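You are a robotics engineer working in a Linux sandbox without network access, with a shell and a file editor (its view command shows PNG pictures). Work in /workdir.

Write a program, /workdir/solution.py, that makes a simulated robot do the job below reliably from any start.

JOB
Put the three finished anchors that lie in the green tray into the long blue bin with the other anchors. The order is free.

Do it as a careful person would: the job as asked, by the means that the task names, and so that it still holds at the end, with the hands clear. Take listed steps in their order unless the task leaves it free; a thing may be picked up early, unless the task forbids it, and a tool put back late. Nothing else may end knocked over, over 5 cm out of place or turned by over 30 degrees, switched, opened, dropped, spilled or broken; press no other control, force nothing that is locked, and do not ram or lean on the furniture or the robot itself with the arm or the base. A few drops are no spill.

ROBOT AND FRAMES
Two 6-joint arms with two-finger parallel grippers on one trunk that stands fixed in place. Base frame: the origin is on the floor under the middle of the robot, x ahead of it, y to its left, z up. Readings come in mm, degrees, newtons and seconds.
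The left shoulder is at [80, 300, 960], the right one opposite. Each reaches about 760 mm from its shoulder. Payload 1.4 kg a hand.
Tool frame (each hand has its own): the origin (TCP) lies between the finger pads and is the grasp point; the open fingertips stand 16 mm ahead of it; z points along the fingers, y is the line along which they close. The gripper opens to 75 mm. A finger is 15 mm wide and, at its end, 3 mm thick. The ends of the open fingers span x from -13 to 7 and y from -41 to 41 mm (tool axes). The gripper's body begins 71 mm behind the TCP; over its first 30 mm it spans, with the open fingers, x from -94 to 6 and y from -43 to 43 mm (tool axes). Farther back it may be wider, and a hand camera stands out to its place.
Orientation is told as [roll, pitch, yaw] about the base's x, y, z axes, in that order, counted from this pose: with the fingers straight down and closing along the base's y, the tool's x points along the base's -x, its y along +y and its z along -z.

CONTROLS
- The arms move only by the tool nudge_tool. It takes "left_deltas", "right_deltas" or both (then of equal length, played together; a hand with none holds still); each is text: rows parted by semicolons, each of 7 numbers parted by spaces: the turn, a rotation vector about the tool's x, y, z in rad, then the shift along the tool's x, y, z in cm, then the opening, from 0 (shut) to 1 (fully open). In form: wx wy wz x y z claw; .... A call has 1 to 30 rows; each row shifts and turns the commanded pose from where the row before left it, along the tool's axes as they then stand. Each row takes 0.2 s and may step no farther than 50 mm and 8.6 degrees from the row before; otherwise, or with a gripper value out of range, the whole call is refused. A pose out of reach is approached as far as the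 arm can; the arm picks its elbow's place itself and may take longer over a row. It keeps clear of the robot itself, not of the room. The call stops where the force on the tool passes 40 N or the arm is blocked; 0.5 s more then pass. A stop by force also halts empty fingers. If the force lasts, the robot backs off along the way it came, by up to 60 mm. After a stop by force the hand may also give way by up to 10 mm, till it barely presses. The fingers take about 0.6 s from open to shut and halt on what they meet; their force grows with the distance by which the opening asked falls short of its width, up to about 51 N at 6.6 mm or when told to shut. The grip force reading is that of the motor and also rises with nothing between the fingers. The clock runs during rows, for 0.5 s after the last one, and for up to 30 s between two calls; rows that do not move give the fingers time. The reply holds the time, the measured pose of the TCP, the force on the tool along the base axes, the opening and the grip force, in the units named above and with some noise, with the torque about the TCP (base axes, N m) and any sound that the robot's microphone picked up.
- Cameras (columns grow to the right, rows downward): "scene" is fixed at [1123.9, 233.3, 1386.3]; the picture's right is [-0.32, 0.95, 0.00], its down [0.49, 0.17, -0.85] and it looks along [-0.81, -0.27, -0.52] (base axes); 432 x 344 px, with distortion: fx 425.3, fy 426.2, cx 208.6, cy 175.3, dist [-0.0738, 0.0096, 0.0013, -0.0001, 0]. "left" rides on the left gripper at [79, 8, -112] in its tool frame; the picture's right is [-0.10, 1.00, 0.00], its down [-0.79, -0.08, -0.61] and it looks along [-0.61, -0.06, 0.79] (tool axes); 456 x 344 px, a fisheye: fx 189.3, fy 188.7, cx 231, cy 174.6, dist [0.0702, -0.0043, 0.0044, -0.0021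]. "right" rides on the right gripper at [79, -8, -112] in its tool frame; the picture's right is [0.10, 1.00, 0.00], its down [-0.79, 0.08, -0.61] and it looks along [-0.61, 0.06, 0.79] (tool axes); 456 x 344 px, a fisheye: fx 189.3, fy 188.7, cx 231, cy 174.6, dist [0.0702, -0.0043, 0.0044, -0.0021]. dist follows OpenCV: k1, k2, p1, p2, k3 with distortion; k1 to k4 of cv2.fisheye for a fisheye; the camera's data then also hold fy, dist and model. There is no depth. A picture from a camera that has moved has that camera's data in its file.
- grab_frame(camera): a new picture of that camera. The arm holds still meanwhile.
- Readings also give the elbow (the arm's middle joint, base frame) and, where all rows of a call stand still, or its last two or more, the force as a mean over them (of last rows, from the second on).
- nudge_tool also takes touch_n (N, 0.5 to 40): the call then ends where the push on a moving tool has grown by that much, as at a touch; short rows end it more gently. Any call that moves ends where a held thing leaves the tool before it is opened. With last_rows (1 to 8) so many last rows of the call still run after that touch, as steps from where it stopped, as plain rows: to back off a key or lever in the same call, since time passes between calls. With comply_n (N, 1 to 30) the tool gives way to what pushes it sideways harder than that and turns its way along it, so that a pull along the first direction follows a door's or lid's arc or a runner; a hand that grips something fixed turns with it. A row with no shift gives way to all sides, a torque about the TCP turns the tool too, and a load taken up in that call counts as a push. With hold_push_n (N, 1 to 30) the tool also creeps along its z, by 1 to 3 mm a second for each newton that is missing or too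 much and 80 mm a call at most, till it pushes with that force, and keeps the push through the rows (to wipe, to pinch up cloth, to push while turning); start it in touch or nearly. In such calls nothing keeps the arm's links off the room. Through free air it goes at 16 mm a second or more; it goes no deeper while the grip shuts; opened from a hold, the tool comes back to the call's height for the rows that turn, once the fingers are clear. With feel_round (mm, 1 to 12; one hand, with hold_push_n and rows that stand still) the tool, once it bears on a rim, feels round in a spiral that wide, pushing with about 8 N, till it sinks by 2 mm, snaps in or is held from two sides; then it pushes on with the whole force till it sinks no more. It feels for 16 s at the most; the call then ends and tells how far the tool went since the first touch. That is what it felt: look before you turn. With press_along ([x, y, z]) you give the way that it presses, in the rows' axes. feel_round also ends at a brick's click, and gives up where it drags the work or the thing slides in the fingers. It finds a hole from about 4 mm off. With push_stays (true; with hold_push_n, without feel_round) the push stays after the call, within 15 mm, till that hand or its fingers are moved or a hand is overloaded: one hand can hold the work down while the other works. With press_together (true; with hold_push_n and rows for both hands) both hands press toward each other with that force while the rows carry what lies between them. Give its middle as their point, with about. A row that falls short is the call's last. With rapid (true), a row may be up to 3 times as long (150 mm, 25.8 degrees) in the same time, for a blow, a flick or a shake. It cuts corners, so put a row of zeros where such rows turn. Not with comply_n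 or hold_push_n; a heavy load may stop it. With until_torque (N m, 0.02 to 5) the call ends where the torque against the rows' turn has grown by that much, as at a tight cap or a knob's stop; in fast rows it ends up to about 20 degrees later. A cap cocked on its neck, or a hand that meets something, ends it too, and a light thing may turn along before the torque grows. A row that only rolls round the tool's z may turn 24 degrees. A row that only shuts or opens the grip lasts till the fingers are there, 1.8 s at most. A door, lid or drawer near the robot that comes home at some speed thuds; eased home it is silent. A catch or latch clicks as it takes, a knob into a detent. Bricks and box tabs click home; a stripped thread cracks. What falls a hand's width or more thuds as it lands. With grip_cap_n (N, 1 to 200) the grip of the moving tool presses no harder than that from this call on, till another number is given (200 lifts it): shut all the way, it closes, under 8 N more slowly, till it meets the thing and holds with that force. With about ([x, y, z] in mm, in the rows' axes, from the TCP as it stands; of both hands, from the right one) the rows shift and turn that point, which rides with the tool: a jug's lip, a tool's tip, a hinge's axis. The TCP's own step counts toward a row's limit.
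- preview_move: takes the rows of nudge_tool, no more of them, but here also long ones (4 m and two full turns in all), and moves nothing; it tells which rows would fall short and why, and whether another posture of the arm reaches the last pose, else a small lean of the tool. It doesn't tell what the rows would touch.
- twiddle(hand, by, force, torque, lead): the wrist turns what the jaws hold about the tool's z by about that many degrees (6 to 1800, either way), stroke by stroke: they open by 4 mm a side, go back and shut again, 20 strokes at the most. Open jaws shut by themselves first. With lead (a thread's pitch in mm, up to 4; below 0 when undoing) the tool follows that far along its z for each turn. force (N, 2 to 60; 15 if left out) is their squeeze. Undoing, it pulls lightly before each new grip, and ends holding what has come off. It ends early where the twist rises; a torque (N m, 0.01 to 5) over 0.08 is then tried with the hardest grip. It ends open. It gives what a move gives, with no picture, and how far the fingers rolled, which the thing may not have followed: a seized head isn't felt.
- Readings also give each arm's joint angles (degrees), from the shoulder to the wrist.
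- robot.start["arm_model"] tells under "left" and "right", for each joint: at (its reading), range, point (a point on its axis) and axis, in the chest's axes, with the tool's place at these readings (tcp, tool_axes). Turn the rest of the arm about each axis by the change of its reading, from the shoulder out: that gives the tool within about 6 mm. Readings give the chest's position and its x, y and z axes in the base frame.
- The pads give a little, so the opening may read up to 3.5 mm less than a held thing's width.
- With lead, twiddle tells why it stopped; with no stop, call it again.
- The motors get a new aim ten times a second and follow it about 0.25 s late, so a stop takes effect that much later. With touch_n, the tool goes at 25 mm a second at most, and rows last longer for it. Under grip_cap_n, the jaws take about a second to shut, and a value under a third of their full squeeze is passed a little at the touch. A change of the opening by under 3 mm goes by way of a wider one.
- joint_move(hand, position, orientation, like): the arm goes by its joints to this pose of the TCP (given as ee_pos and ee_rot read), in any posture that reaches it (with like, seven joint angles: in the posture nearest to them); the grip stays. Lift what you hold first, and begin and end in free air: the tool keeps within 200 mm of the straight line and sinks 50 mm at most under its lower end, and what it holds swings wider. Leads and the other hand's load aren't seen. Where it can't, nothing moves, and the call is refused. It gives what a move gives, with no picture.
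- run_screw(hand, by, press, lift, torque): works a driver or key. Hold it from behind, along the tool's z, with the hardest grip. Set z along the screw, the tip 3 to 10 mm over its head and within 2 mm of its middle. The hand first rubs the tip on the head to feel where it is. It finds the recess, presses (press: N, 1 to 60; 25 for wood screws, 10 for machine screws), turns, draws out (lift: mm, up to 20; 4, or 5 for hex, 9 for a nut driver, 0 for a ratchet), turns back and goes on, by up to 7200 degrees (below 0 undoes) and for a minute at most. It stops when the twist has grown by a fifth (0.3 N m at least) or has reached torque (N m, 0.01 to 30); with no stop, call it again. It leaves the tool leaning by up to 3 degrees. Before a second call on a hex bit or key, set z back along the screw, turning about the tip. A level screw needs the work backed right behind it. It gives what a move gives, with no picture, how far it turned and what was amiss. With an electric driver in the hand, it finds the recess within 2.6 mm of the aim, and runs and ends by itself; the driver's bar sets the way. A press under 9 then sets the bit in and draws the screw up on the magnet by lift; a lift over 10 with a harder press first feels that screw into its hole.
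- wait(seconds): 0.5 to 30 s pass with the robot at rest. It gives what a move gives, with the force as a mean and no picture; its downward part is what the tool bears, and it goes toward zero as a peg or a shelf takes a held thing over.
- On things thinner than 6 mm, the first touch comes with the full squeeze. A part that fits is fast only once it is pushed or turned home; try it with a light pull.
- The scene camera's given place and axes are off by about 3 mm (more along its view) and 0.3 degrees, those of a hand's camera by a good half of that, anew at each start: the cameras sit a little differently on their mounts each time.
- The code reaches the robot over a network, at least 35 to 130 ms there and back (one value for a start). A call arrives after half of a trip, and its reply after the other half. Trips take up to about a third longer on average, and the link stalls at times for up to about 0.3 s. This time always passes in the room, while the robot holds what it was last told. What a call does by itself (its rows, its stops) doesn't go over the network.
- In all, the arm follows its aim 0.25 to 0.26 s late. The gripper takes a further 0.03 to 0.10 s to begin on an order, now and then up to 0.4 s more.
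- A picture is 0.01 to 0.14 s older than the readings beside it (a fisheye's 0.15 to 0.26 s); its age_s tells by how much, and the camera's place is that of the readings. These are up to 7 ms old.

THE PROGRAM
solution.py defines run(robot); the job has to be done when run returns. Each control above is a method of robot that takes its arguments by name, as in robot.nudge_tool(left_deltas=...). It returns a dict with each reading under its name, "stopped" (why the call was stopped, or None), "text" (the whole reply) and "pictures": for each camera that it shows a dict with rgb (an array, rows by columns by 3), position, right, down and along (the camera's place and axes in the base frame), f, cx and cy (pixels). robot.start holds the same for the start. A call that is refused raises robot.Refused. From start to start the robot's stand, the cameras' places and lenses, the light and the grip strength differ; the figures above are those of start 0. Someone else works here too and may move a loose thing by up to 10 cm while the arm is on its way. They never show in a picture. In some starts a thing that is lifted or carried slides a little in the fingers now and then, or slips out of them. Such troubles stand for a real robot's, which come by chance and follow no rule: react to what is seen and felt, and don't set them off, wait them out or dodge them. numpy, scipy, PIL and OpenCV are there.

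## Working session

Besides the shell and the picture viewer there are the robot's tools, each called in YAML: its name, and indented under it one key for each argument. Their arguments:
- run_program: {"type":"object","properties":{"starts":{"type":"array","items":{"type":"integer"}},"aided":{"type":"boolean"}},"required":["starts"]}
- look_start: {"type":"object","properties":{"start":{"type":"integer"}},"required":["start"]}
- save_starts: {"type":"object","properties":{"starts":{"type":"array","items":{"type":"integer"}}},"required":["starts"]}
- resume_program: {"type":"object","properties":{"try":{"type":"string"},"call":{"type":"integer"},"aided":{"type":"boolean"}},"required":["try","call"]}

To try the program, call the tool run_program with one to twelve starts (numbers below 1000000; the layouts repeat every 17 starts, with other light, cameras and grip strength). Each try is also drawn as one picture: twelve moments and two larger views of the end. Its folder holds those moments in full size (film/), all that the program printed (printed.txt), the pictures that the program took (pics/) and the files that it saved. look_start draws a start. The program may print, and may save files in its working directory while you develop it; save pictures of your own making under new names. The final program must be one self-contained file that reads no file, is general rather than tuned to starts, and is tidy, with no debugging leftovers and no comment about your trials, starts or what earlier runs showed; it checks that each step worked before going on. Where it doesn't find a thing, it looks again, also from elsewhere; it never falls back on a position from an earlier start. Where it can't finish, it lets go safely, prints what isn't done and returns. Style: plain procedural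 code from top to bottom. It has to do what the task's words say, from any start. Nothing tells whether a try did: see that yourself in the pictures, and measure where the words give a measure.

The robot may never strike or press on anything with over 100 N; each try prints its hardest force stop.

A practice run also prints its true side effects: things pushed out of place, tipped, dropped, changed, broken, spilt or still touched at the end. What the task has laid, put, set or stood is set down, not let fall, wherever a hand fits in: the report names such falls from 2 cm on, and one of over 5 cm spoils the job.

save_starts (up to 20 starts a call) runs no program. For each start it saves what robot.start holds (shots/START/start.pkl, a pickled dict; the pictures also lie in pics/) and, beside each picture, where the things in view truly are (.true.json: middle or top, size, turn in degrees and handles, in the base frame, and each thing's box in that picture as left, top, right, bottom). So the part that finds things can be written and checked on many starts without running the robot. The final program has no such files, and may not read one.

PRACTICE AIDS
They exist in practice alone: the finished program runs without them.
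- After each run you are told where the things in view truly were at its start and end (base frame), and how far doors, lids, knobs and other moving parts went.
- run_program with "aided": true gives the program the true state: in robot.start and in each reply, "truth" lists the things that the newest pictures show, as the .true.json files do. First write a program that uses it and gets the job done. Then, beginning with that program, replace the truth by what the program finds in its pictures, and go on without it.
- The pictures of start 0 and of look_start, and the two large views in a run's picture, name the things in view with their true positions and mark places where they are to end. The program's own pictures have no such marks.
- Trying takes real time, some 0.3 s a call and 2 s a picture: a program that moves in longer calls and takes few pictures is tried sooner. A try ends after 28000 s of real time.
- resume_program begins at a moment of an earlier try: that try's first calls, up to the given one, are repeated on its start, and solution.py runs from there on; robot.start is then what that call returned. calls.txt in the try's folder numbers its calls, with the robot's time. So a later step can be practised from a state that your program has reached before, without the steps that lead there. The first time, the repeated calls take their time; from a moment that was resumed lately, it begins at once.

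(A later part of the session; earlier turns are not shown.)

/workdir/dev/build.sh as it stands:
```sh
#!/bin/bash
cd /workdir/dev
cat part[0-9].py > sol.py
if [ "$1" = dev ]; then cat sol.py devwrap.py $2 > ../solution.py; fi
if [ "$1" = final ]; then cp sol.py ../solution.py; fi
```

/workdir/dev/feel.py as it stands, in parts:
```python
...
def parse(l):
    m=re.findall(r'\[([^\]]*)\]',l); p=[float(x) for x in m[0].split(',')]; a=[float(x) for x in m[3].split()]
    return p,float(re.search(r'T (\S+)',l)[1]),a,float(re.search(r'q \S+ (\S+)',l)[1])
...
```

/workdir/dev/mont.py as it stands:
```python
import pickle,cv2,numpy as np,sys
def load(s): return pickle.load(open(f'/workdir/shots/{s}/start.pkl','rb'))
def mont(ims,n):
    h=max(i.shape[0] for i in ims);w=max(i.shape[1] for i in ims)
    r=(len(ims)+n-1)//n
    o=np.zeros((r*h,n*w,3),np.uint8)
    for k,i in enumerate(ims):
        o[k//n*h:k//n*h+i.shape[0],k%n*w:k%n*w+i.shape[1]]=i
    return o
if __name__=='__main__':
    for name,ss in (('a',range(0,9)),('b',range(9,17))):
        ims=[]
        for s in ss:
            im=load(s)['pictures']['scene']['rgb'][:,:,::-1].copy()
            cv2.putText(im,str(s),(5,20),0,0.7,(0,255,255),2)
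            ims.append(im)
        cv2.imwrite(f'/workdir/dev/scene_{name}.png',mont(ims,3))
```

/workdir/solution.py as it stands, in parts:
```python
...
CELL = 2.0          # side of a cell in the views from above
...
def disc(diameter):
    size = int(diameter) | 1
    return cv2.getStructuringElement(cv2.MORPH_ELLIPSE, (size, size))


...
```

```bash
cd /workdir/dev && cat part2.py part3.py
```

```text
# ---------------------------------------------------------------- finding the anchors

def own_hand_mask(pic, tcp, axes, opening):
    """The part of a hand camera's picture that its own fingers and gripper hide."""
    mask = np.zeros(pic["rgb"].shape[:2], np.uint8)
    inner = opening / 2 - 2
    parts = [[(x, side * (inner + y), z) for z, xs, thick in ((19, (-12, 8), 6), (-62, (-30, 18), 20))
              for x in xs for y in (0, thick)] for side in (-1, 1)]
    parts.append([(x, y, z) for x, z in ((-94, -62), (10, -62), (10, -110)) for y in (-60, 0, 60)])
    for corners in parts:
        local = (tcp + np.array(corners, float) @ axes.T - pic["position"]) @ camera_axes(pic)
        radius = np.hypot(local[:, 0], local[:, 1])
        pixels = local[:, :2] * (pic["f"] * 1.04 * np.arctan2(radius, local[:, 2]) / radius)[:, None]
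        cv2.fillConvexPoly(mask, cv2.convexHull(np.int32(pixels + [pic["cx"], pic["cy"]])), 1)
    return mask


def narrow_excess(image, seen):
    """By how much narrow things exceed their surroundings, from the places that are seen."""
    lowest = cv2.erode(np.where(seen, image, np.float32(9)), disc(41 / CELL))
    excess = image - cv2.dilate(np.where(seen, lowest, np.float32(-9)), disc(41 / CELL))
    return excess - np.median(excess[seen]) if seen.any() else 0 * image


def steel_map(pic, places):
    """How much places look like steel on the green tray or on the cloth (0 to 1), and which are seen."""
    colours, seen = sample(pic, log_colours(pic), places)
    seen &= sample(pic, blueness(pic), places)[0] < 0.45
    red, green, blue = np.moveaxis(cv2.GaussianBlur(colours, (0, 0), 0.8), -1, 0)
    on_tray = narrow_excess(blue - green, seen) / 0.15
    by_tray = cv2.dilate(np.uint8(seen & (green > blue) & (green - red > 0.2)), disc(14 / CELL))
    on_cloth = np.maximum(narrow_excess(green - red, seen) / 0.1, (narrow_excess(green, seen) - 0.3) / 0.25)
    return np.float32(np.clip(np.maximum(on_tray, on_cloth * (1 - by_tray)), 0, 1) * seen), seen


def bar_kernels(yaw):
    """Masks of an anchor's core and of the strips beside it."""
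    cells = level_grid(np.zeros(3), 44, CELL) @ turn([0, 0, yaw])
    along, across = np.abs(cells[..., 0]), np.abs(cells[..., 1])
    reach = np.clip((ANCHOR_LENGTH / 2 - along) / CELL + 0.5, 0, 1)
    core, flanks = reach * np.clip(3 - across / CELL, 0, 1), reach * np.clip(2 - np.abs(across - 17) / CELL, 0, 1)
    return [np.float32(kernel / kernel.sum()) for kernel in (core, flanks)]


def measure_bar(steel, seen, corner, centre, yaw):
    """Middle, direction and length of the bar that lies near a first guess."""
    along, across = np.arange(-56.0, 57.0), np.arange(-20.0, 21.0)
    core, flanks = np.abs(across) <= 5, np.abs(across) >= 15
    for _ in range(3):
        points = centre + along[:, None, None] * heading(yaw) + across[:, None] * heading(yaw + 90)
        cells = np.moveaxis((points - corner)[..., :2] / CELL, -1, 0)
        strip, known = (ndimage.map_coordinates(np.float32(image), cells, order=1) for image in (steel, seen))
        beside = strip[:, flanks].sum(axis=1) / (known[:, flanks].sum(axis=1) + 1)
        profile = ndimage.gaussian_filter1d(np.clip(strip[:, core].mean(axis=1) - beside, 0, 1), 1.5)
        gain = np.r_[0, np.cumsum(profile - 0.45 * np.median(profile[np.abs(along) < 30]))]
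        last = int(np.argmax(gain - np.minimum.accumulate(gain)))
        first = int(np.argmin(gain[:last + 1]))
        if last - first < 20:
            return None
        body = strip[first:last] * (np.abs(across) <= 12)
        offsets = body @ across / (body.sum(axis=1) + 1e-3)
        middle = (along[first] + along[last - 1]) / 2
        slope, offset = np.polyfit(along[first:last] - middle, offsets, 1, w=profile[first:last] + 1e-3)
        centre = centre + middle * heading(yaw) + offset * heading(yaw + 90)
        yaw += np.degrees(np.arctan(slope))
    return SimpleNamespace(centre=centre, yaw=fold(yaw), length=float(last - first))


def find_bars(pic, places, allowed):
    """Steel bars of about an anchor's size that lie on the level of the places, the clearest first."""
    steel, seen = steel_map(pic, places)
    yaws = np.arange(-90, 90, 7.5)
    kernels = [bar_kernels(yaw) for yaw in yaws]
    shares = [np.maximum(cv2.filter2D(np.float32(seen), -1, flanks), 0.3) for _, flanks in kernels]
    bars = []
    for _ in range(6):
        scores = allowed * np.array([cv2.filter2D(steel, -1, core) - cv2.filter2D(steel, -1, flanks) / share
                                     for (core, flanks), share in zip(kernels, shares)])
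        best, *peak = np.unravel_index(np.argmax(scores), scores.shape)
        if scores.max() < 0.42:
            break
        guess = SimpleNamespace(centre=places[tuple(peak)], yaw=yaws[best])
        bar = measure_bar(steel, seen, places[0, 0], guess.centre, guess.yaw)
        steel[distance_to(bar or guess, places) < 11] = 0
        if bar is not None and allowed.flat[np.argmin(np.linalg.norm(places - bar.centre, axis=-1))]:
            ray = bar.centre - pic["position"]
            bar.length -= 0.4 * ANCHOR_WIDTH * abs(ray @ heading(bar.yaw) / ray[2])
            bar.score = float(scores.max())
            bars.append(bar)
    return bars


def distance_to(anchor, points):
    """Level distance of points from an anchor's axis."""
    local = np.abs((points - anchor.centre) @ turn([0, 0, anchor.yaw]))
    return np.hypot(np.maximum(local[..., 0] - ANCHOR_LENGTH / 2, 0), local[..., 1])


def bare_room(pic, places, tray):
    """For each place on the table, how far the bare cloth reaches around it."""
    colours, seen = sample(pic, log_colours(pic), places)
    colours = cv2.GaussianBlur(colours, (0, 0), 1.5)
    tint, light = np.diff(colours, axis=-1), colours[..., 1]
    smooth = seen & (cv2.morphologyEx(light, cv2.MORPH_GRADIENT, disc(5)) < 0.14)
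    around_tray = smooth & (np.abs(gap_to(tray, TRAY_HALF, places) - 45) < 20) & (tint[..., 1] > 0)
    if not around_tray.any():
        return np.zeros(seen.shape)
    bare = smooth & (np.abs(tint - np.median(tint[around_tray], axis=0)).max(axis=-1) < 0.07)
    specks = cv2.morphologyEx(np.uint8(~bare), cv2.MORPH_OPEN, disc(3))
    return ndimage.distance_transform_edt(np.pad(1 - specks, 1))[1:-1, 1:-1] * CELL


# ---------------------------------------------------------------- choosing a posture

def arm_pose(model, joints):
    """Place and axes of the tool in the chest's frame, and their slopes by the joints."""
    spin, shift, lines = np.eye(3), np.zeros(3), []
    for axis, point, change in zip(np.array(model["axis"]), np.array(model["point"]), joints - model["at"]):
        lines.append((spin @ axis, spin @ point + shift))
        step = cv2.Rodrigues(axis * np.radians(change))[0]
        spin, shift = spin @ step, shift + spin @ (point - step @ point)
    tcp = spin @ model["tcp"] + shift
    axes, points = np.array(lines).transpose(1, 0, 2)
    return tcp, spin @ np.transpose(model["tool_axes"]), np.vstack([np.cross(axes, tcp - points).T, 200 * axes.T])


def shoulder_of(job, hand):
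    return job.reading["chest position"] + np.array(job.robot.start["arm_model"][hand]["point"][1])


def reaches(job, hand, position, angles):
    """Whether the arm gets to a pose with its elbow bent and its joints clear of their limits."""
    model = job.robot.start["arm_model"][hand]
    chest = np.array(job.reading["chest axes"])
    goal, goal_axes = chest @ (position - job.reading["chest position"]), chest @ tool_axes(*angles)
    joints = np.array(model["at"], float)
    for _ in range(40):
        tcp, axes, slopes = arm_pose(model, joints)
        error = np.r_[goal - tcp, 200 * Rotation.from_matrix(goal_axes @ axes.T).as_rotvec()]
        if np.linalg.norm(error) < 0.5:
            low, high = np.transpose(model["range"])
            return bool(np.all((np.minimum(joints - low, high - joints) > JOINT_MARGINS) | (low == high)))
        step = np.degrees(slopes.T @ np.linalg.solve(slopes @ slopes.T + 100 * np.eye(6), error))
        joints += step * min(1.0, 15 / np.abs(step).max())
    return False


def drawn_in(job, hand, position, angles):
    """The place that the arm reaches with the least level shift toward its shoulder."""
    inward = heading(bearing(shoulder_of(job, hand) - position))
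    nearer = (position + shift * inward for shift in range(0, 130, 8))
    return next((place for place in nearer if reaches(job, hand, place, angles)), position)


def hand_points():
    """Points all over the fingers, the gripper's body and the camera, in the tool's axes."""
    boxes = [((-13, 7), (-26, 26), (-30, 16)), ((-30, 10), (-32, 32), (-71, -30)), ((-94, 6), (-43, 43), (-101, -71)),
             ((-94, 20), (-55, 55), (-150, -101)), ((20, 100), (-30, 30), (-140, -98))]
    grids = [np.meshgrid(*[np.linspace(low, high, 2 + (high - low) // 12) for low, high in box]) for box in boxes]
    return np.vstack([np.stack(grid, axis=-1).reshape(-1, 3) for grid in grids])


def clears_bin(job, position, angles):
    """Whether the hand can come straight down to a pose without touching the bin's walls."""
    points = position + hand_points() @ tool_axes(*angles).T
    low = points[points[:, 2] < job.bin.centre[2] + 8]
    return bool(np.all(np.abs(gap_to(job.bin, BIN_HALF, low)) > 10))


def grasp_posture(job, hand, anchor):
    """The easiest yaw, tilt and roll for gripping an anchor, and how awkward they are."""
    present = angles_of(pose(job, hand)[1])[0]
    options = []
    for yaw, skew, tilt, roll in product((anchor.yaw, anchor.yaw - np.copysign(180, anchor.yaw)), (0, -20, 20),
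                                         (10, 0, 20, 25, 30, 35, 40), (0, -10, 10, -20, 20, -30, 30)):
        awkwardness = abs(tilt - 10) + 1.6 * abs(roll) + 1.2 * abs(skew)
        options.append((awkwardness + 0.05 * abs(yaw - present), awkwardness, (yaw + skew, tilt, roll)))
    grasp = at_height(anchor.centre, job.level[hand] + TIP_LENGTH)
    for _, awkwardness, angles in sorted(options):
        if clears_bin(job, grasp, angles) and all(reaches(job, hand, grasp + rise * UP, angles) for rise in (0, 60)):
            return angles, awkwardness
    return None, np.inf


# ---------------------------------------------------------------- moving and sensing

def pose(job, hand):
    axes = Rotation.from_euler("xyz", job.reading[hand + "_ee_rot"], degrees=True).as_matrix() @ FINGERS_DOWN
    return np.array(job.reading[hand + "_ee_pos"], float), axes


def angles_of(axes):
    yaw, roll, pitch = Rotation.from_matrix(axes @ FINGERS_DOWN).as_euler("ZXY", degrees=True)
    return np.array([yaw, -pitch, roll])


def play(job, hand, steps, **options):
    """Run steps (turn and shift in the tool's axes); False if the robot stopped short."""
    claw = job.opening[hand] / FULL_OPENING
    rows = [" ".join(f"{value:.5f}" for value in (*spin, *shift / 10, claw)) for spin, shift in steps]
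    for first in range(0, len(rows), 30):
        job.reading = job.robot.nudge_tool(**{hand + "_deltas": ";".join(rows[first:first + 30])}, **options)
        if job.reading["stopped"]:
            break
    if job.reading["stopped"] or np.linalg.norm(job.aim[hand] - pose(job, hand)[0]) > 45:
        job.aim[hand] = pose(job, hand)[0]
        return False
    return True


def shift_by(job, hand, shift, angles=None):
    """Shift the hand's aim along a straight line while it turns to the given yaw, tilt and roll."""
    start = angles_of(pose(job, hand)[1])
    change = np.zeros(3) if angles is None else np.array(angles) - start
    count = int(max(np.linalg.norm(shift) / STRIDE, np.abs(change).sum() / 7.5)) + 1
    frames = [tool_axes(*(start + change * i / count)) for i in range(count + 1)]
    job.aim[hand] = job.aim[hand] + shift
    return play(job, hand, [(Rotation.from_matrix(before.T @ after).as_rotvec(), shift @ before / count)
                            for before, after in zip(frames, frames[1:])])


def move_to(job, hand, position, angles=None):
    """Move to a place. The joints stick and then slip, so only half of their present lag is made up for."""
    job.aim[hand] = (job.aim[hand] + pose(job, hand)[0]) / 2
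    return shift_by(job, hand, position - job.aim[hand], angles)


def rise_to(job, hand, z):
    """Lift till both the hand and its aim are at least that high, drawing in if the arm would straighten."""
    position, axes = pose(job, hand)
    top = at_height(position, z)
    inward = drawn_in(job, hand, top, angles_of(axes)) - top
    for _ in range(4):
        lack = max(z - job.aim[hand][2], 0.6 * (z - pose(job, hand)[0][2]))
        if lack > 3 and not shift_by(job, hand, lack * UP + inward):
            return False
        inward = np.zeros(3)
    return True


def travel(job, hand, position, angles):
    """Go up, across above the bin's rim and down again, as near to a place as the arm well reaches."""
    z = job.table + TRAVEL_HEIGHT
    above = drawn_in(job, hand, at_height(position, max(z, position[2])), angles)
    return (rise_to(job, hand, z) and move_to(job, hand, above, angles)
            and (position[2] > z - 5 or move_to(job, hand, drawn_in(job, hand, position, angles))))


def park(job, hand):
    """Take the hand out to its side, where it hides nothing."""
    position = job.reading["chest position"] + np.array([310.0, 410.0 * SIDES[hand], -20.0])
    if job.table is not None:
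        rise_to(job, hand, job.table + TRAVEL_HEIGHT)
    move_to(job, hand, position, (0, 5, 0))


def set_opening(job, hand, opening, **options):
    job.opening[hand] = opening
    play(job, hand, [(np.zeros(3), np.zeros(3))], **options)


def holds(job, hand):
    return job.opening[hand] == 0 and job.reading[hand + "_gripper_width"] > 6


def feel_down(job, hand, lowest):
    """Sink in small steps till the hand no longer follows, then ease the push off. False if it met nothing."""
    heights = [pose(job, hand)[0][2]]
    while heights[-1] > lowest:
        if not shift_by(job, hand, -FEEL_STEP * UP):
            return False
        heights.append(pose(job, hand)[0][2])
        lags = FEEL_STEP + np.diff(heights)
        if len(lags) > 3 and (lags[-3:].sum() > 6.5 or lags[2:].sum() > 16):
            return shift_by(job, hand, (min(lags[2:].sum(), 18) + 4) * UP)
    return False


def set_down(job, hand, lowest):
    """Lower the held anchor till it rests. The light grip lets it swing flat when one end touches first."""
    set_opening(job, hand, 0, grip_cap_n=LIGHT_GRIP)
    rests = holds(job, hand) and feel_down(job, hand, lowest)
    if not rests:
        set_opening(job, hand, 0, grip_cap_n=FULL_GRIP)
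    return rests


def look(job, camera):
    pic = dict(job.robot.grab_frame(camera=camera)["pictures"][camera])
    if camera in SIDES:
        pic["hidden"] = own_hand_mask(pic, *pose(job, camera), job.reading[camera + "_gripper_width"])
    return pic
```

```bash
cd /workdir/dev && cat part4.py
```

```text
# ---------------------------------------------------------------- surveying the table

def look_around(job, hand, target):
    """A picture of the table around a place, taken by a hand from well above it."""
    shoulder = shoulder_of(job, hand)
    way = at_height(target - shoulder, 0)
    position = shoulder + heading(bearing(way)) * np.clip(np.linalg.norm(way) - 60, 330, 470) + 30 * UP
    angles = (bearing(way), 15, 0)
    if job.table is None:
        move_to(job, hand, drawn_in(job, hand, position, angles), angles)
    else:
        travel(job, hand, position, angles)
    return look(job, hand)


def find_workplace(job):
    """Find the table's height, the tray and the bin; the hands look for what the scene camera misses."""
    pics = [look(job, "scene")]
    for hand, y in ((None, 0), ("left", 200), ("right", -200), ("left", 0), ("right", 0)):
        if hand is not None:
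            pics.append(look_around(job, hand, np.array([520.0, y, 0.0])))
            park(job, hand)
        for pic in pics:
            if job.tray is None:
                job.tray = find_tray(pic)
                job.table = job.tray and job.tray.centre[2] - 0.7 * TRAY_HEIGHT
        for pic in pics:
            job.bin = job.bin or (job.tray and find_bin(pic, job.table, height_spread=15))
        if job.bin is not None:
            job.table += 0.7 * (job.bin.centre[2] - BIN_HEIGHT - job.table)
            job.level = dict.fromkeys(SIDES, job.table)
            return True
    return False


def behind_bin(job, pic, places):
    """Which places the bin covers in a picture."""
    rays = pic["position"] - places
    shares = np.linspace(0, min(1.0, (job.bin.centre[2] - places[0, 0, 2]) / rays[0, 0, 2]), 9)
    return np.any([gap_to(job.bin, BIN_HALF, places + share * rays) < 3 for share in shares], axis=0)


def stray_ground(job):
    """Places on the table, and those of them where steel can only be an anchor that has left the tray."""
    places = level_grid(at_height((job.tray.centre + job.bin.centre) / 2, job.table + ANCHOR_RISE), 380, CELL)
    bare = bare_room(job.view, places - ANCHOR_RISE * UP, job.tray) > 10
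    clear = (cv2.dilate(np.uint8(bare), disc(50 / CELL)) > 0) | (gap_to(job.tray, TRAY_HALF, places) < 25)
    steel = cv2.dilate(np.uint8(steel_map(job.view, places)[0] > 0.5), disc(14 / CELL)) > 0
    return places, (clear & ~steel) | behind_bin(job, job.view, places)


def loose_anchors(job, pic, with_strays):
    """The anchors that a picture shows in the tray and, if asked, on the table."""
    if with_strays:
        places, allowed = job.stray_ground
    else:
        places, allowed = level_grid(at_height(job.tray.centre, job.table + ANCHOR_RISE), 190, CELL), False
    allowed = (allowed | (gap_to(job.tray, TRAY_HALF, places) < -4)) & ~behind_bin(job, pic, places)
    bars = [bar for bar in find_bars(pic, places, allowed) if 67 < bar.length < 98 and misses_at(job, bar) < 4]
    return [bar for rank, bar in enumerate(bars) if bar.score > (0.56 if rank < ANCHORS - job.stowed else 0.8)]


def misses_at(job, anchor):
    return sum(np.linalg.norm((point - anchor.centre)[:2]) < 22 for point in job.misses)


def survey(job):
    """The anchors that are still to be put away. The hands look for those that the scene camera misses."""
    job.view = look(job, "scene")
    job.tray = find_tray(job.view, job.table) or job.tray
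    job.bin = find_bin(job.view, job.table) or job.bin
    job.stray_ground = job.stray_ground or stray_ground(job)
    anchors = loose_anchors(job, job.view, False)
    if job.stowed + len(anchors) < ANCHORS:
        anchors = loose_anchors(job, job.view, True)
    if anchors or job.stowed >= ANCHORS:
        return anchors
    for target in job.last_places[::-1][:2] + [job.tray.centre, (job.tray.centre + job.bin.centre) / 2, job.bin.centre]:
        hand = "left" if target[1] > 80 else "right"
        anchors = loose_anchors(job, look_around(job, hand, target), True)
        park(job, hand)
        if anchors:
            break
    return anchors


def finger_room(anchor, anchors):
    """How far the other anchors are from the places where the fingers come down."""
    tips = anchor.centre + np.outer([-1, 1], heading(anchor.yaw + 90)) * OPENINGS[0] / 2
    return min([distance_to(other, tips).min() for other in anchors if other is not anchor] + [40])


def passing_place(job):
    """A bare place on the table, and a direction there, that suit both hands."""
    places = level_grid(at_height((job.tray.centre + job.bin.centre) / 2, job.table), 300, CELL)
    room = np.minimum(bare_room(job.view, places, job.tray), gap_to(job.bin, BIN_HALF, places) - 50)
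    between_hands = job.reading["chest position"] + np.array([410.0, 0.0, 0.0])
    merit = np.minimum(room, 70) - 0.25 * np.linalg.norm((places - between_hands)[..., :2], axis=-1)
    merit[room < 35] = -np.inf
    while merit.max() > -np.inf:
        centre = places[np.unravel_index(np.argmax(merit), merit.shape)]
        for yaw in (0, 20, -20, 40, -40):
            spot = SimpleNamespace(centre=centre, yaw=yaw)
            if all(grasp_posture(job, hand, spot)[1] <= 10 for hand in SIDES):
                return spot
        merit[np.linalg.norm(places - centre, axis=-1) < 35] = -np.inf
    return None


# ---------------------------------------------------------------- picking and laying

def sight(job, hand, expected, radius):
    """The anchor that the hand's camera sees near an expected one, or None."""
    tilt = angles_of(pose(job, hand)[1])[1]
    # The flatter the view, the more of the outline comes from the anchor's top.
    centre = at_height(expected.centre, job.level[hand] + ANCHOR_RISE + 0.25 * (tilt - 10))
    places = level_grid(centre, radius + 70, CELL)
    pic = look(job, hand)
    allowed = (np.linalg.norm(places - centre, axis=-1) < radius) & ~behind_bin(job, pic, places)
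    bars = [bar for bar in find_bars(pic, places, allowed) if 44 < bar.length < 105]
    return min(bars, default=None,
               key=lambda bar: np.linalg.norm(bar.centre - centre) + 0.3 * abs(fold(bar.yaw - expected.yaw)))


def offset_from_hand(job, hand, anchor):
    """How far the anchor's middle lies from the grasp point, along and across the anchor."""
    return np.abs((anchor.centre - pose(job, hand)[0]) @ turn([0, 0, anchor.yaw]))[:2]


def line_up(job, hand, anchor):
    """Steer the hand by its camera to just above an anchor. Gives the anchor as it is seen there, or None."""
    for attempt in range(5):
        if not move_to(job, hand, at_height(anchor.centre, job.level[hand] + 52)):
            return None
        anchor = sight(job, hand, anchor, 30)
        if anchor is None or np.all(offset_from_hand(job, hand, anchor) < (9 + attempt, 5 + attempt)):
            return anchor
    return None


def straddle(job, hand, anchor):
    """Bring the open fingers down on both sides of an anchor, till their tips touch what it lies on."""
    angles = grasp_posture(job, hand, anchor)[0]
    if angles is None or not travel(job, hand, at_height(anchor.centre, job.level[hand] + 100), angles):
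        return False
    expected, anchor = anchor, sight(job, hand, anchor, 55)
    if anchor is None:
        return False
    as_expected = np.linalg.norm((anchor.centre - expected.centre)[:2]) < 25 and abs(fold(anchor.yaw - expected.yaw)) < 15
    angles = grasp_posture(job, hand, anchor)[0] or (angles if as_expected else None)
    if angles is None or not move_to(job, hand, at_height(anchor.centre, job.level[hand] + 72), angles):
        return False
    opening = job.opening[hand]
    for _ in range(3):
        anchor = line_up(job, hand, anchor)
        if anchor is None or not (shift_by(job, hand, -10 * UP) and feel_down(job, hand, job.level[hand] - 25)):
            return False
        if abs(angles[2]) > 5:
            # A rolled hand touches with one finger first; a narrower opening lets the other come lower.
            set_opening(job, hand, 26)
            feel_down(job, hand, job.level[hand] - 25)
        job.level[hand] = pose(job, hand)[0][2] - TIP_LENGTH - 1
        # From this low the fingers may hide the anchor; the grip then tells whether it is there.
        anchor = sight(job, hand, anchor, 35)
        if anchor is None or np.all(offset_from_hand(job, hand, anchor) < (15, 13)):
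            return True
        rise_to(job, hand, job.level[hand] + 58)
        set_opening(job, hand, opening)
    return False


def pick(job, hand, anchor):
    """Grip an anchor and lift it a little; True if it stays in the fingers."""
    job.last_places.append(anchor.centre)
    job.opening[hand] = OPENINGS[misses_at(job, anchor) % len(OPENINGS)]
    if straddle(job, hand, anchor):
        set_opening(job, hand, 0, grip_cap_n=FULL_GRIP)
        if holds(job, hand) and job.reading[hand + "_gripper_width"] < 24:
            rise_to(job, hand, pose(job, hand)[0][2] + 48)
            if holds(job, hand):
                return True
        set_opening(job, hand, OPENINGS[0])
    job.misses.append(anchor.centre)
    return False


def lay_on_table(job, hand, spot):
    """Carry the held anchor low to a bare place and lay it down. Gives the anchor as it is seen to lie."""
    position, axes = pose(job, hand)
    _, tilt, roll = angles_of(axes)
    angles = (spot.yaw, tilt, roll)
    over = at_height(spot.centre, max(position[2], job.aim[hand][2]))
    if all(clears_bin(job, point, angles) for point in np.linspace(position, over, 8)):
        move_to(job, hand, over, angles)
    else:
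        travel(job, hand, at_height(over, job.level[hand] + 60), angles)
    if holds(job, hand):
        move_to(job, hand, at_height(over, job.level[hand] + 40))
        set_down(job, hand, job.level[hand] - 25)
    carried = holds(job, hand)
    place = pose(job, hand)[0]
    job.last_places.append(place)
    set_opening(job, hand, OPENINGS[0])
    rise_to(job, hand, job.level[hand] + 90)
    return sight(job, hand, SimpleNamespace(centre=place, yaw=spot.yaw), 60) if carried else None


def bin_posture(job, held_tilt):
    """A place along the bin's middle line, and the yaw, tilt and roll with which the right hand fits in there."""
    line = job.bin.axes[:, 0]
    leans = sorted(product((10, 20, 0, 30), (0, 10, -10, 15, -15)),
                   key=lambda lean: abs(lean[0] - held_tilt) + 0.5 * abs(lean[1]))
    for along, lean in product(np.roll(BIN_PLACES, -job.stowed), leans):
        top, angles = job.bin.centre + along * line, (bearing(line), *lean)
        if clears_bin(job, top - 45 * UP, angles) and all(
                reaches(job, "right", top + rise * UP, angles) for rise in (-45, 48)):
            return along, angles
    return None, None


def hover_over_bin(job):
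    """Bring the held anchor over its place in the bin, steering by the rim. Gives the rim's height, or None."""
    along, angles = bin_posture(job, angles_of(pose(job, "right")[1])[1])
    if along is None or not travel(job, "right", job.bin.centre + job.bin.axes @ RIM_VIEWPOINT, angles):
        return None
    tcp = pose(job, "right")[0]
    rim = fit_rim(look(job, "right"), job.bin, tcp, [15, 15, 8], [4, 4, 4])
    if rim is None:
        return None
    top = tcp + job.bin.axes @ (np.array([along, 0, 0]) - (tcp - rim.centre) @ rim.axes)
    return top[2] if move_to(job, "right", top + 45 * UP) and move_to(job, "right", top + 5 * UP) else None


def lay_in_bin(job):
    """Set the anchor in the right hand down on the heap in the bin."""
    rim_height = hover_over_bin(job)
    if rim_height is None and holds(job, "right"):
        job.bin = find_bin(look(job, "scene"), job.table) or job.bin
        rim_height = hover_over_bin(job)
    rests = rim_height is not None and holds(job, "right") and set_down(job, "right", rim_height - 75)
    position = pose(job, "right")[0]
    job.last_places.append(position)
    inside = gap_to(job.bin, BIN_HALF, position) < -20
    if not holds(job, "right"):
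        job.slipped_in += inside
    elif rests and inside and position[2] < rim_height:
        set_opening(job, "right", 28)
        rise_to(job, "right", rim_height + 48)
        job.stowed += 1
    else:
        set_opening(job, "right", 0, grip_cap_n=FULL_GRIP)


def put_away(job, anchor):
    """Take one anchor to the bin, by way of the table if the right hand can't well reach it."""
    awkwardness = {hand: grasp_posture(job, hand, anchor)[1] for hand in SIDES}
    if awkwardness["right"] > max(10, awkwardness["left"]):
        spot = passing_place(job)
        if spot is None:
            job.misses.append(anchor.centre)
        anchor = lay_on_table(job, "left", spot) if spot is not None and pick(job, "left", anchor) else None
        park(job, "left")
    if anchor is not None:
        if pick(job, "right", anchor):
            lay_in_bin(job)
        if holds(job, "right"):
            lay_on_table(job, "right", anchor)
        park(job, "right")


def run(robot):
    job = SimpleNamespace(robot=robot, reading=robot.start, opening=dict.fromkeys(SIDES, OPENINGS[0]),
                          table=None, level=None, tray=None, bin=None, view=None, stray_ground=None,
                          stowed=0, slipped_in=0, misses=[], last_places=[])
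    job.aim = {hand: pose(job, hand)[0] for hand in SIDES}
    for hand in SIDES:
        park(job, hand)
    if not find_workplace(job):
        print("Not done: the tray and the bin were not both found, so no anchor was moved.")
        return
    anchors = survey(job)
    for _ in range(5 * ANCHORS):
        if not anchors:
            break
        put_away(job, max(anchors, key=lambda a: finger_room(a, anchors) + 10 * a.score - 15 * misses_at(job, a)))
        anchors = survey(job)
    missing = ANCHORS - job.stowed - job.slipped_in
    if anchors or missing > 0:
        print(f"Not done: {max(missing, len(anchors))} of the {ANCHORS} anchors did not get into the bin.")
    else:
        print(f"Done: {job.stowed} anchors set down in the bin, {ANCHORS - job.stowed} slipped into it.")
```

```bash
cd /workdir/dev && cat t17.py && cat devwrap.py && cat ana.py && cat hook_fall.py hook_drop.py && ls /workdir /workdir/runs 2>/dev/null | head -50; nproc
```

```text
import pickle,sys,glob,time,numpy as np
exec(''.join(open(f'part{i}.py').read() for i in (1,2,3,4)))
from mont import mont
np.set_printoptions(suppress=True,precision=0,linewidth=200)
ims=[]
for d in sorted(glob.glob('../runs/016_*')):
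    D=pickle.load(open(d+'/D.pkl','rb'))
    job=SimpleNamespace(misses=[],stowed=0)
    p=D[0][1]; job.tray=find_tray(p); job.table=job.tray.centre[2]-.7*16; job.bin=find_bin(p,job.table,15); job.table+=.7*(job.bin.centre[2]-109-job.table)
    job.view=D[1][1]; job.tray=find_tray(job.view,job.table); job.stray_ground=stray_ground(job)
    pl,al=job.stray_ground
    v,_=sample(job.view,job.view['rgb'],pl); v=v.copy(); v[al,0]=np.minimum(v[al,0].astype(int)+90,255); ims.append(np.ascontiguousarray(v[::-1,::-1,::-1]))
    for k,(c,p,T,r) in enumerate(D):
        p=dict(p)
        if c!='scene':
            if r[c+'_ee_pos'][2]<960: continue
            job.reading=r; p['hidden']=own_hand_mask(p,*pose(job,c),r[c+'_gripper_width'])
        A=[np.array(t['centre']) for t in T if t['name']=='finished anchor' and 'centre' in t and t['centre'][2]<772 and gap_to(job.bin,BIN_HALF,np.array(t['centre']))>0]
        B=loose_anchors(job,p,True)
        gh=[(b.centre[:2],round(b.length),round(b.score,2)) for b in B if min([np.linalg.norm((b.centre-a)[:2]) for a in A]+[99])>35]
        ms=[a[:2] for a in A if min([np.linalg.norm((b.centre-a)[:2]) for b in B]+[99])>35]
        if gh or ms: print(d[-7:],k,c,'ghost',gh,'missed',ms)
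cv2.imwrite('v.png',mont(ims,3))


# ======================= development wrapper =======================
_run = run
def run(robot):
    import pickle, functools
    f = open('log.txt', 'w'); G = globals(); D = []; last = {'r': robot.start, 'T': robot.start.get('truth')}
    np.set_printoptions(suppress=True, precision=1, linewidth=220)
    def L(*a): print(*a, file=f, flush=True)
    def fmt(x):
        if isinstance(x, SimpleNamespace):
            if hasattr(x, 'robot'): return ''
            if hasattr(x, 'axes'): return f'box{x.centre} yaw {bearing(x.axes[:,0]):.0f} lean {np.degrees(np.arccos(min(1,x.axes[2,2]))):.1f}'
            return f'<{x.centre} y{x.yaw:.0f} l{getattr(x,"length",0):.0f} s{getattr(x,"score",0):.2f}>'
        if isinstance(x, dict): return 'pic'
        if isinstance(x, (list, tuple)): return '[' + ' '.join(fmt(i) for i in x) + ']'
        if isinstance(x, np.ndarray) and x.size > 6: return 'arr'
        if isinstance(x, float): return f'{x:.1f}'
        return str(x)
    def tq(r, h):
        d = np.array(r[h + '_ee_pos']) - [80, 300 * SIDES[h], 960]; ax = heading(bearing(d + [20, 0, 0]) - 90)
        return (np.cross(d / 1000, r[h + '_contact_force']) + r[h + '_ft_torque']) @ ax
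    _pk = G['park']
    def pk(job, hand): last['job'] = job; _pk(job, hand)
    G['park'] = pk
    class P:
        start = robot.start; Refused = robot.Refused
        def nudge_tool(self, **k):
            r = robot.nudge_tool(**k); h = 'left' if 'left_deltas' in k else 'right'; last['r'] = r
            snd = [l for l in r['text'].split('\n') if 'sound' in l.lower() or 'heard' in l.lower()]
            L('      .', h[0], r['clock'], r[h + '_ee_pos'], r[h + '_ee_rot'], 'F', r[h + '_contact_force'], 'w', r[h + '_gripper_width'], 'T %.2f' % tq(r, h), 'q', r[h + '_joint angles'][1], r[h + '_joint angles'][3], 'aim', last['job'].aim[h].round(), ('STOP ' + r['stopped']) if r['stopped'] else '', snd or '')
            return r
        def grab_frame(self, camera):
            r = robot.grab_frame(camera=camera); rd = {k: v for k, v in last['r'].items() if k not in ('pictures', 'text', 'truth', 'arm_model')}
            D.append((camera, r['pictures'][camera], r.get('truth'), rd))
            if r.get('truth') is not None:
                L('    pic', len(D) - 1, camera, 'truth', [(t['centre'], t.get('tilt')) for t in r['truth'] if t['name'] == 'finished anchor' and 'centre' in t][:5])
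            else: L('    pic', len(D) - 1, camera)
            return r
    def wrap(name):
        g = G[name]
        def w(*a, **k):
            if name in ('pick', 'lay_on_table', 'lay_in_bin', 'survey', 'feel_down'): L('==', name, *[fmt(x) for x in a])
            o = g(*a, **k); L('  >', name, *[fmt(x) for x in a if not isinstance(x, np.ndarray)][:3], '->', fmt(o)); return o
        G[name] = w
    for n in ('find_tray', 'find_bin', 'fit_rim', 'find_bars', 'survey', 'grasp_posture', 'bin_posture', 'passing_place', 'feel_down', 'pick', 'lay_on_table', 'lay_in_bin', 'hover_over_bin', 'offset_from_hand'):
        wrap(n)
    try:
        if 'HOOK' in G: HOOK(G, L)
        _run(P())
    finally:
        pickle.dump(D, open('D.pkl', 'wb'))
import sys,glob,re,numpy as np
for d in sorted(glob.glob(f'/workdir/runs/{sys.argv[1]}_start*')):
    L=open(d+'/log.txt').read().split('\n')
    out=[]
    for i,l in enumerate(L):
        if 'STOP' in l: out.append(f'{i}:'+l[l.index('STOP'):][:90])
        if '> pick' in l and 'False' in l: out.append(f'{i}:pickfail')
        if '> feel_down' in l and 'False' in l: out.append(f'{i}:feelfail')
        if ('> hover_over_bin' in l or '> lay_on_table' in l or '> passing' in l) and l.endswith('None'): out.append(f'{i}:'+l.split()[1]+' None')
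        if '> lay_in_bin' in l:
            z=[x for x in L[i-4:i] if x.startswith('      .')]
            m=re.findall(r'\[([^\]]*)\]',z[-2]) if len(z)>1 else None
            if m: out.append('bin@'+m[0].split(',')[2].strip())
        if l.startswith('      .') and l.rstrip().endswith("']"): out.append(f'{i}:'+l[l.rindex("['"):][:70])
    print(d.split('/')[-1],out)

def HOOK(G, L):
    so, rt = G['set_opening'], G['rise_to']; st = {'known': [], 'b': None, 'first': None, 'heap': None}
    def A(job):
        T = job.robot.grab_frame(camera='right')['truth']
        return [np.array([*t['centre'], t.get('tilt', 0)], float) for t in T if t['name'] == 'finished anchor' and 'centre' in t]
    def set_opening(job, hand, opening, **k):
        if hand == 'right' and k.get('grip_cap_n', 200) < 200:
            a = A(job); p = pose(job, hand)[0]; a.sort(key=lambda x: np.linalg.norm(x[:3] - p)); st['heap'] = a[1:]; st['first'] = a[0]
        if hand == 'right' and opening == 28:
            a = A(job); p = pose(job, hand)[0]; a.sort(key=lambda x: np.linalg.norm(x[:3] - p))
            st['b'] = (a[0], p); st['known'] += a[1:]
        so(job, hand, opening, **k)
    def rise_to(job, hand, z):
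        o = rt(job, hand, z)
        if st['b'] is not None:
            b, p = st['b']; st['b'] = None; al = A(job)
            a = [x for x in al if all(np.linalg.norm(x[:3] - k[:3]) > 6 for k in st['known'])]
            if a:
                x = min(a, key=lambda x: np.linalg.norm(x[:2] - b[:2]))
                sh = sorted([round(min(np.linalg.norm(y[:3] - h[:3]) for y in al)) for h in st['heap'] if np.linalg.norm((h[:3]-p)[:2])<70])
                L('FALL carried', st['first'], 'tcp', p, 'held', b, 'rest', x, 'fall', b[2] - x[2], 'heap', sh)
        return o
    G['set_opening'], G['rise_to'] = set_opening, rise_to

def HOOK(G, L):
    sb = G['shift_by']; st = {'plan': None, 'phase': None}
    PLANS = [[('lay_on_table', 'left', 0.5), ('lay_in_bin', 'right', 0.1), ('lay_in_bin', 'right', 0.95)],
             [('lay_in_bin', 'right', 0.4), ('lay_on_table', 'left', 0.25)],
             [('lay_in_bin', 'right', 0.55), ('lay_on_table', 'left', 0.1)]]
    def phase(name):
        g = G[name]
        def w(*a, **k):
            st['phase'] = name
            try: return g(*a, **k)
            finally: st['phase'] = None
        G[name] = w
    phase('lay_on_table'); phase('lay_in_bin')
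    def shift_by(job, hand, shift, angles=None):
        if st['plan'] is None: st['plan'] = list(PLANS[int(job.robot.start['pictures']['scene']['rgb'].sum()) % 3]); L('PLAN', st['plan'])
        if st['plan'] and st['plan'][0][:2] == (st['phase'], hand) and holds(job, hand) and np.linalg.norm(shift[:2]) > 70:
            f = st['plan'].pop(0)[2]; a0 = angles_of(pose(job, hand)[1])
            sb(job, hand, shift * f, None if angles is None else a0 + f * (np.array(angles) - a0))
            set_opening(job, hand, 30); set_opening(job, hand, 0); L('DROP', hand, f, pose(job, hand)[0])
            return False
        return sb(job, hand, shift, angles)
    G['shift_by'] = shift_by
/workdir:
dev
pics
runs
shots
solution.py
start0

/workdir/runs:
002_start0
003_start0
004_start0
005_start0
005_start1
005_start2
005_start3
005_start4
005_start5
006_start10
006_start11
006_start12
006_start13
006_start14
006_start15
006_start16
006_start17
006_start6
006_start7
006_start8
006_start9
008_start0
008_start1
008_start2
009_start3
009_start4
009_start5
009_start6
009_start7
009_start9
010_start0
010_start10
010_start5
010_start9
011_start0
011_start5
011_start8
012_start18
012_start19
012_start20
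012_start21
2
```

```bash
cd /workdir/dev && python - <<'E'
s=open('part4.py').read()
s=s.replace('''    """Which places the bin covers in a picture."""''','''    """Which places the bin covers, or nearly covers, in a picture."""''')
s=s.replace("places + share * rays) < 3 for","places + share * rays) < 13 for")
s=s.replace("disc(50 / CELL)) > 0)","disc(34 / CELL)) > 0)")
open('part4.py','w').write(s)
E
./build.sh dev && python -c "
import ast;ast.parse(open('/workdir/solution.py').read())" && grep -c HOOK ../solution.py
```

```text
1
```

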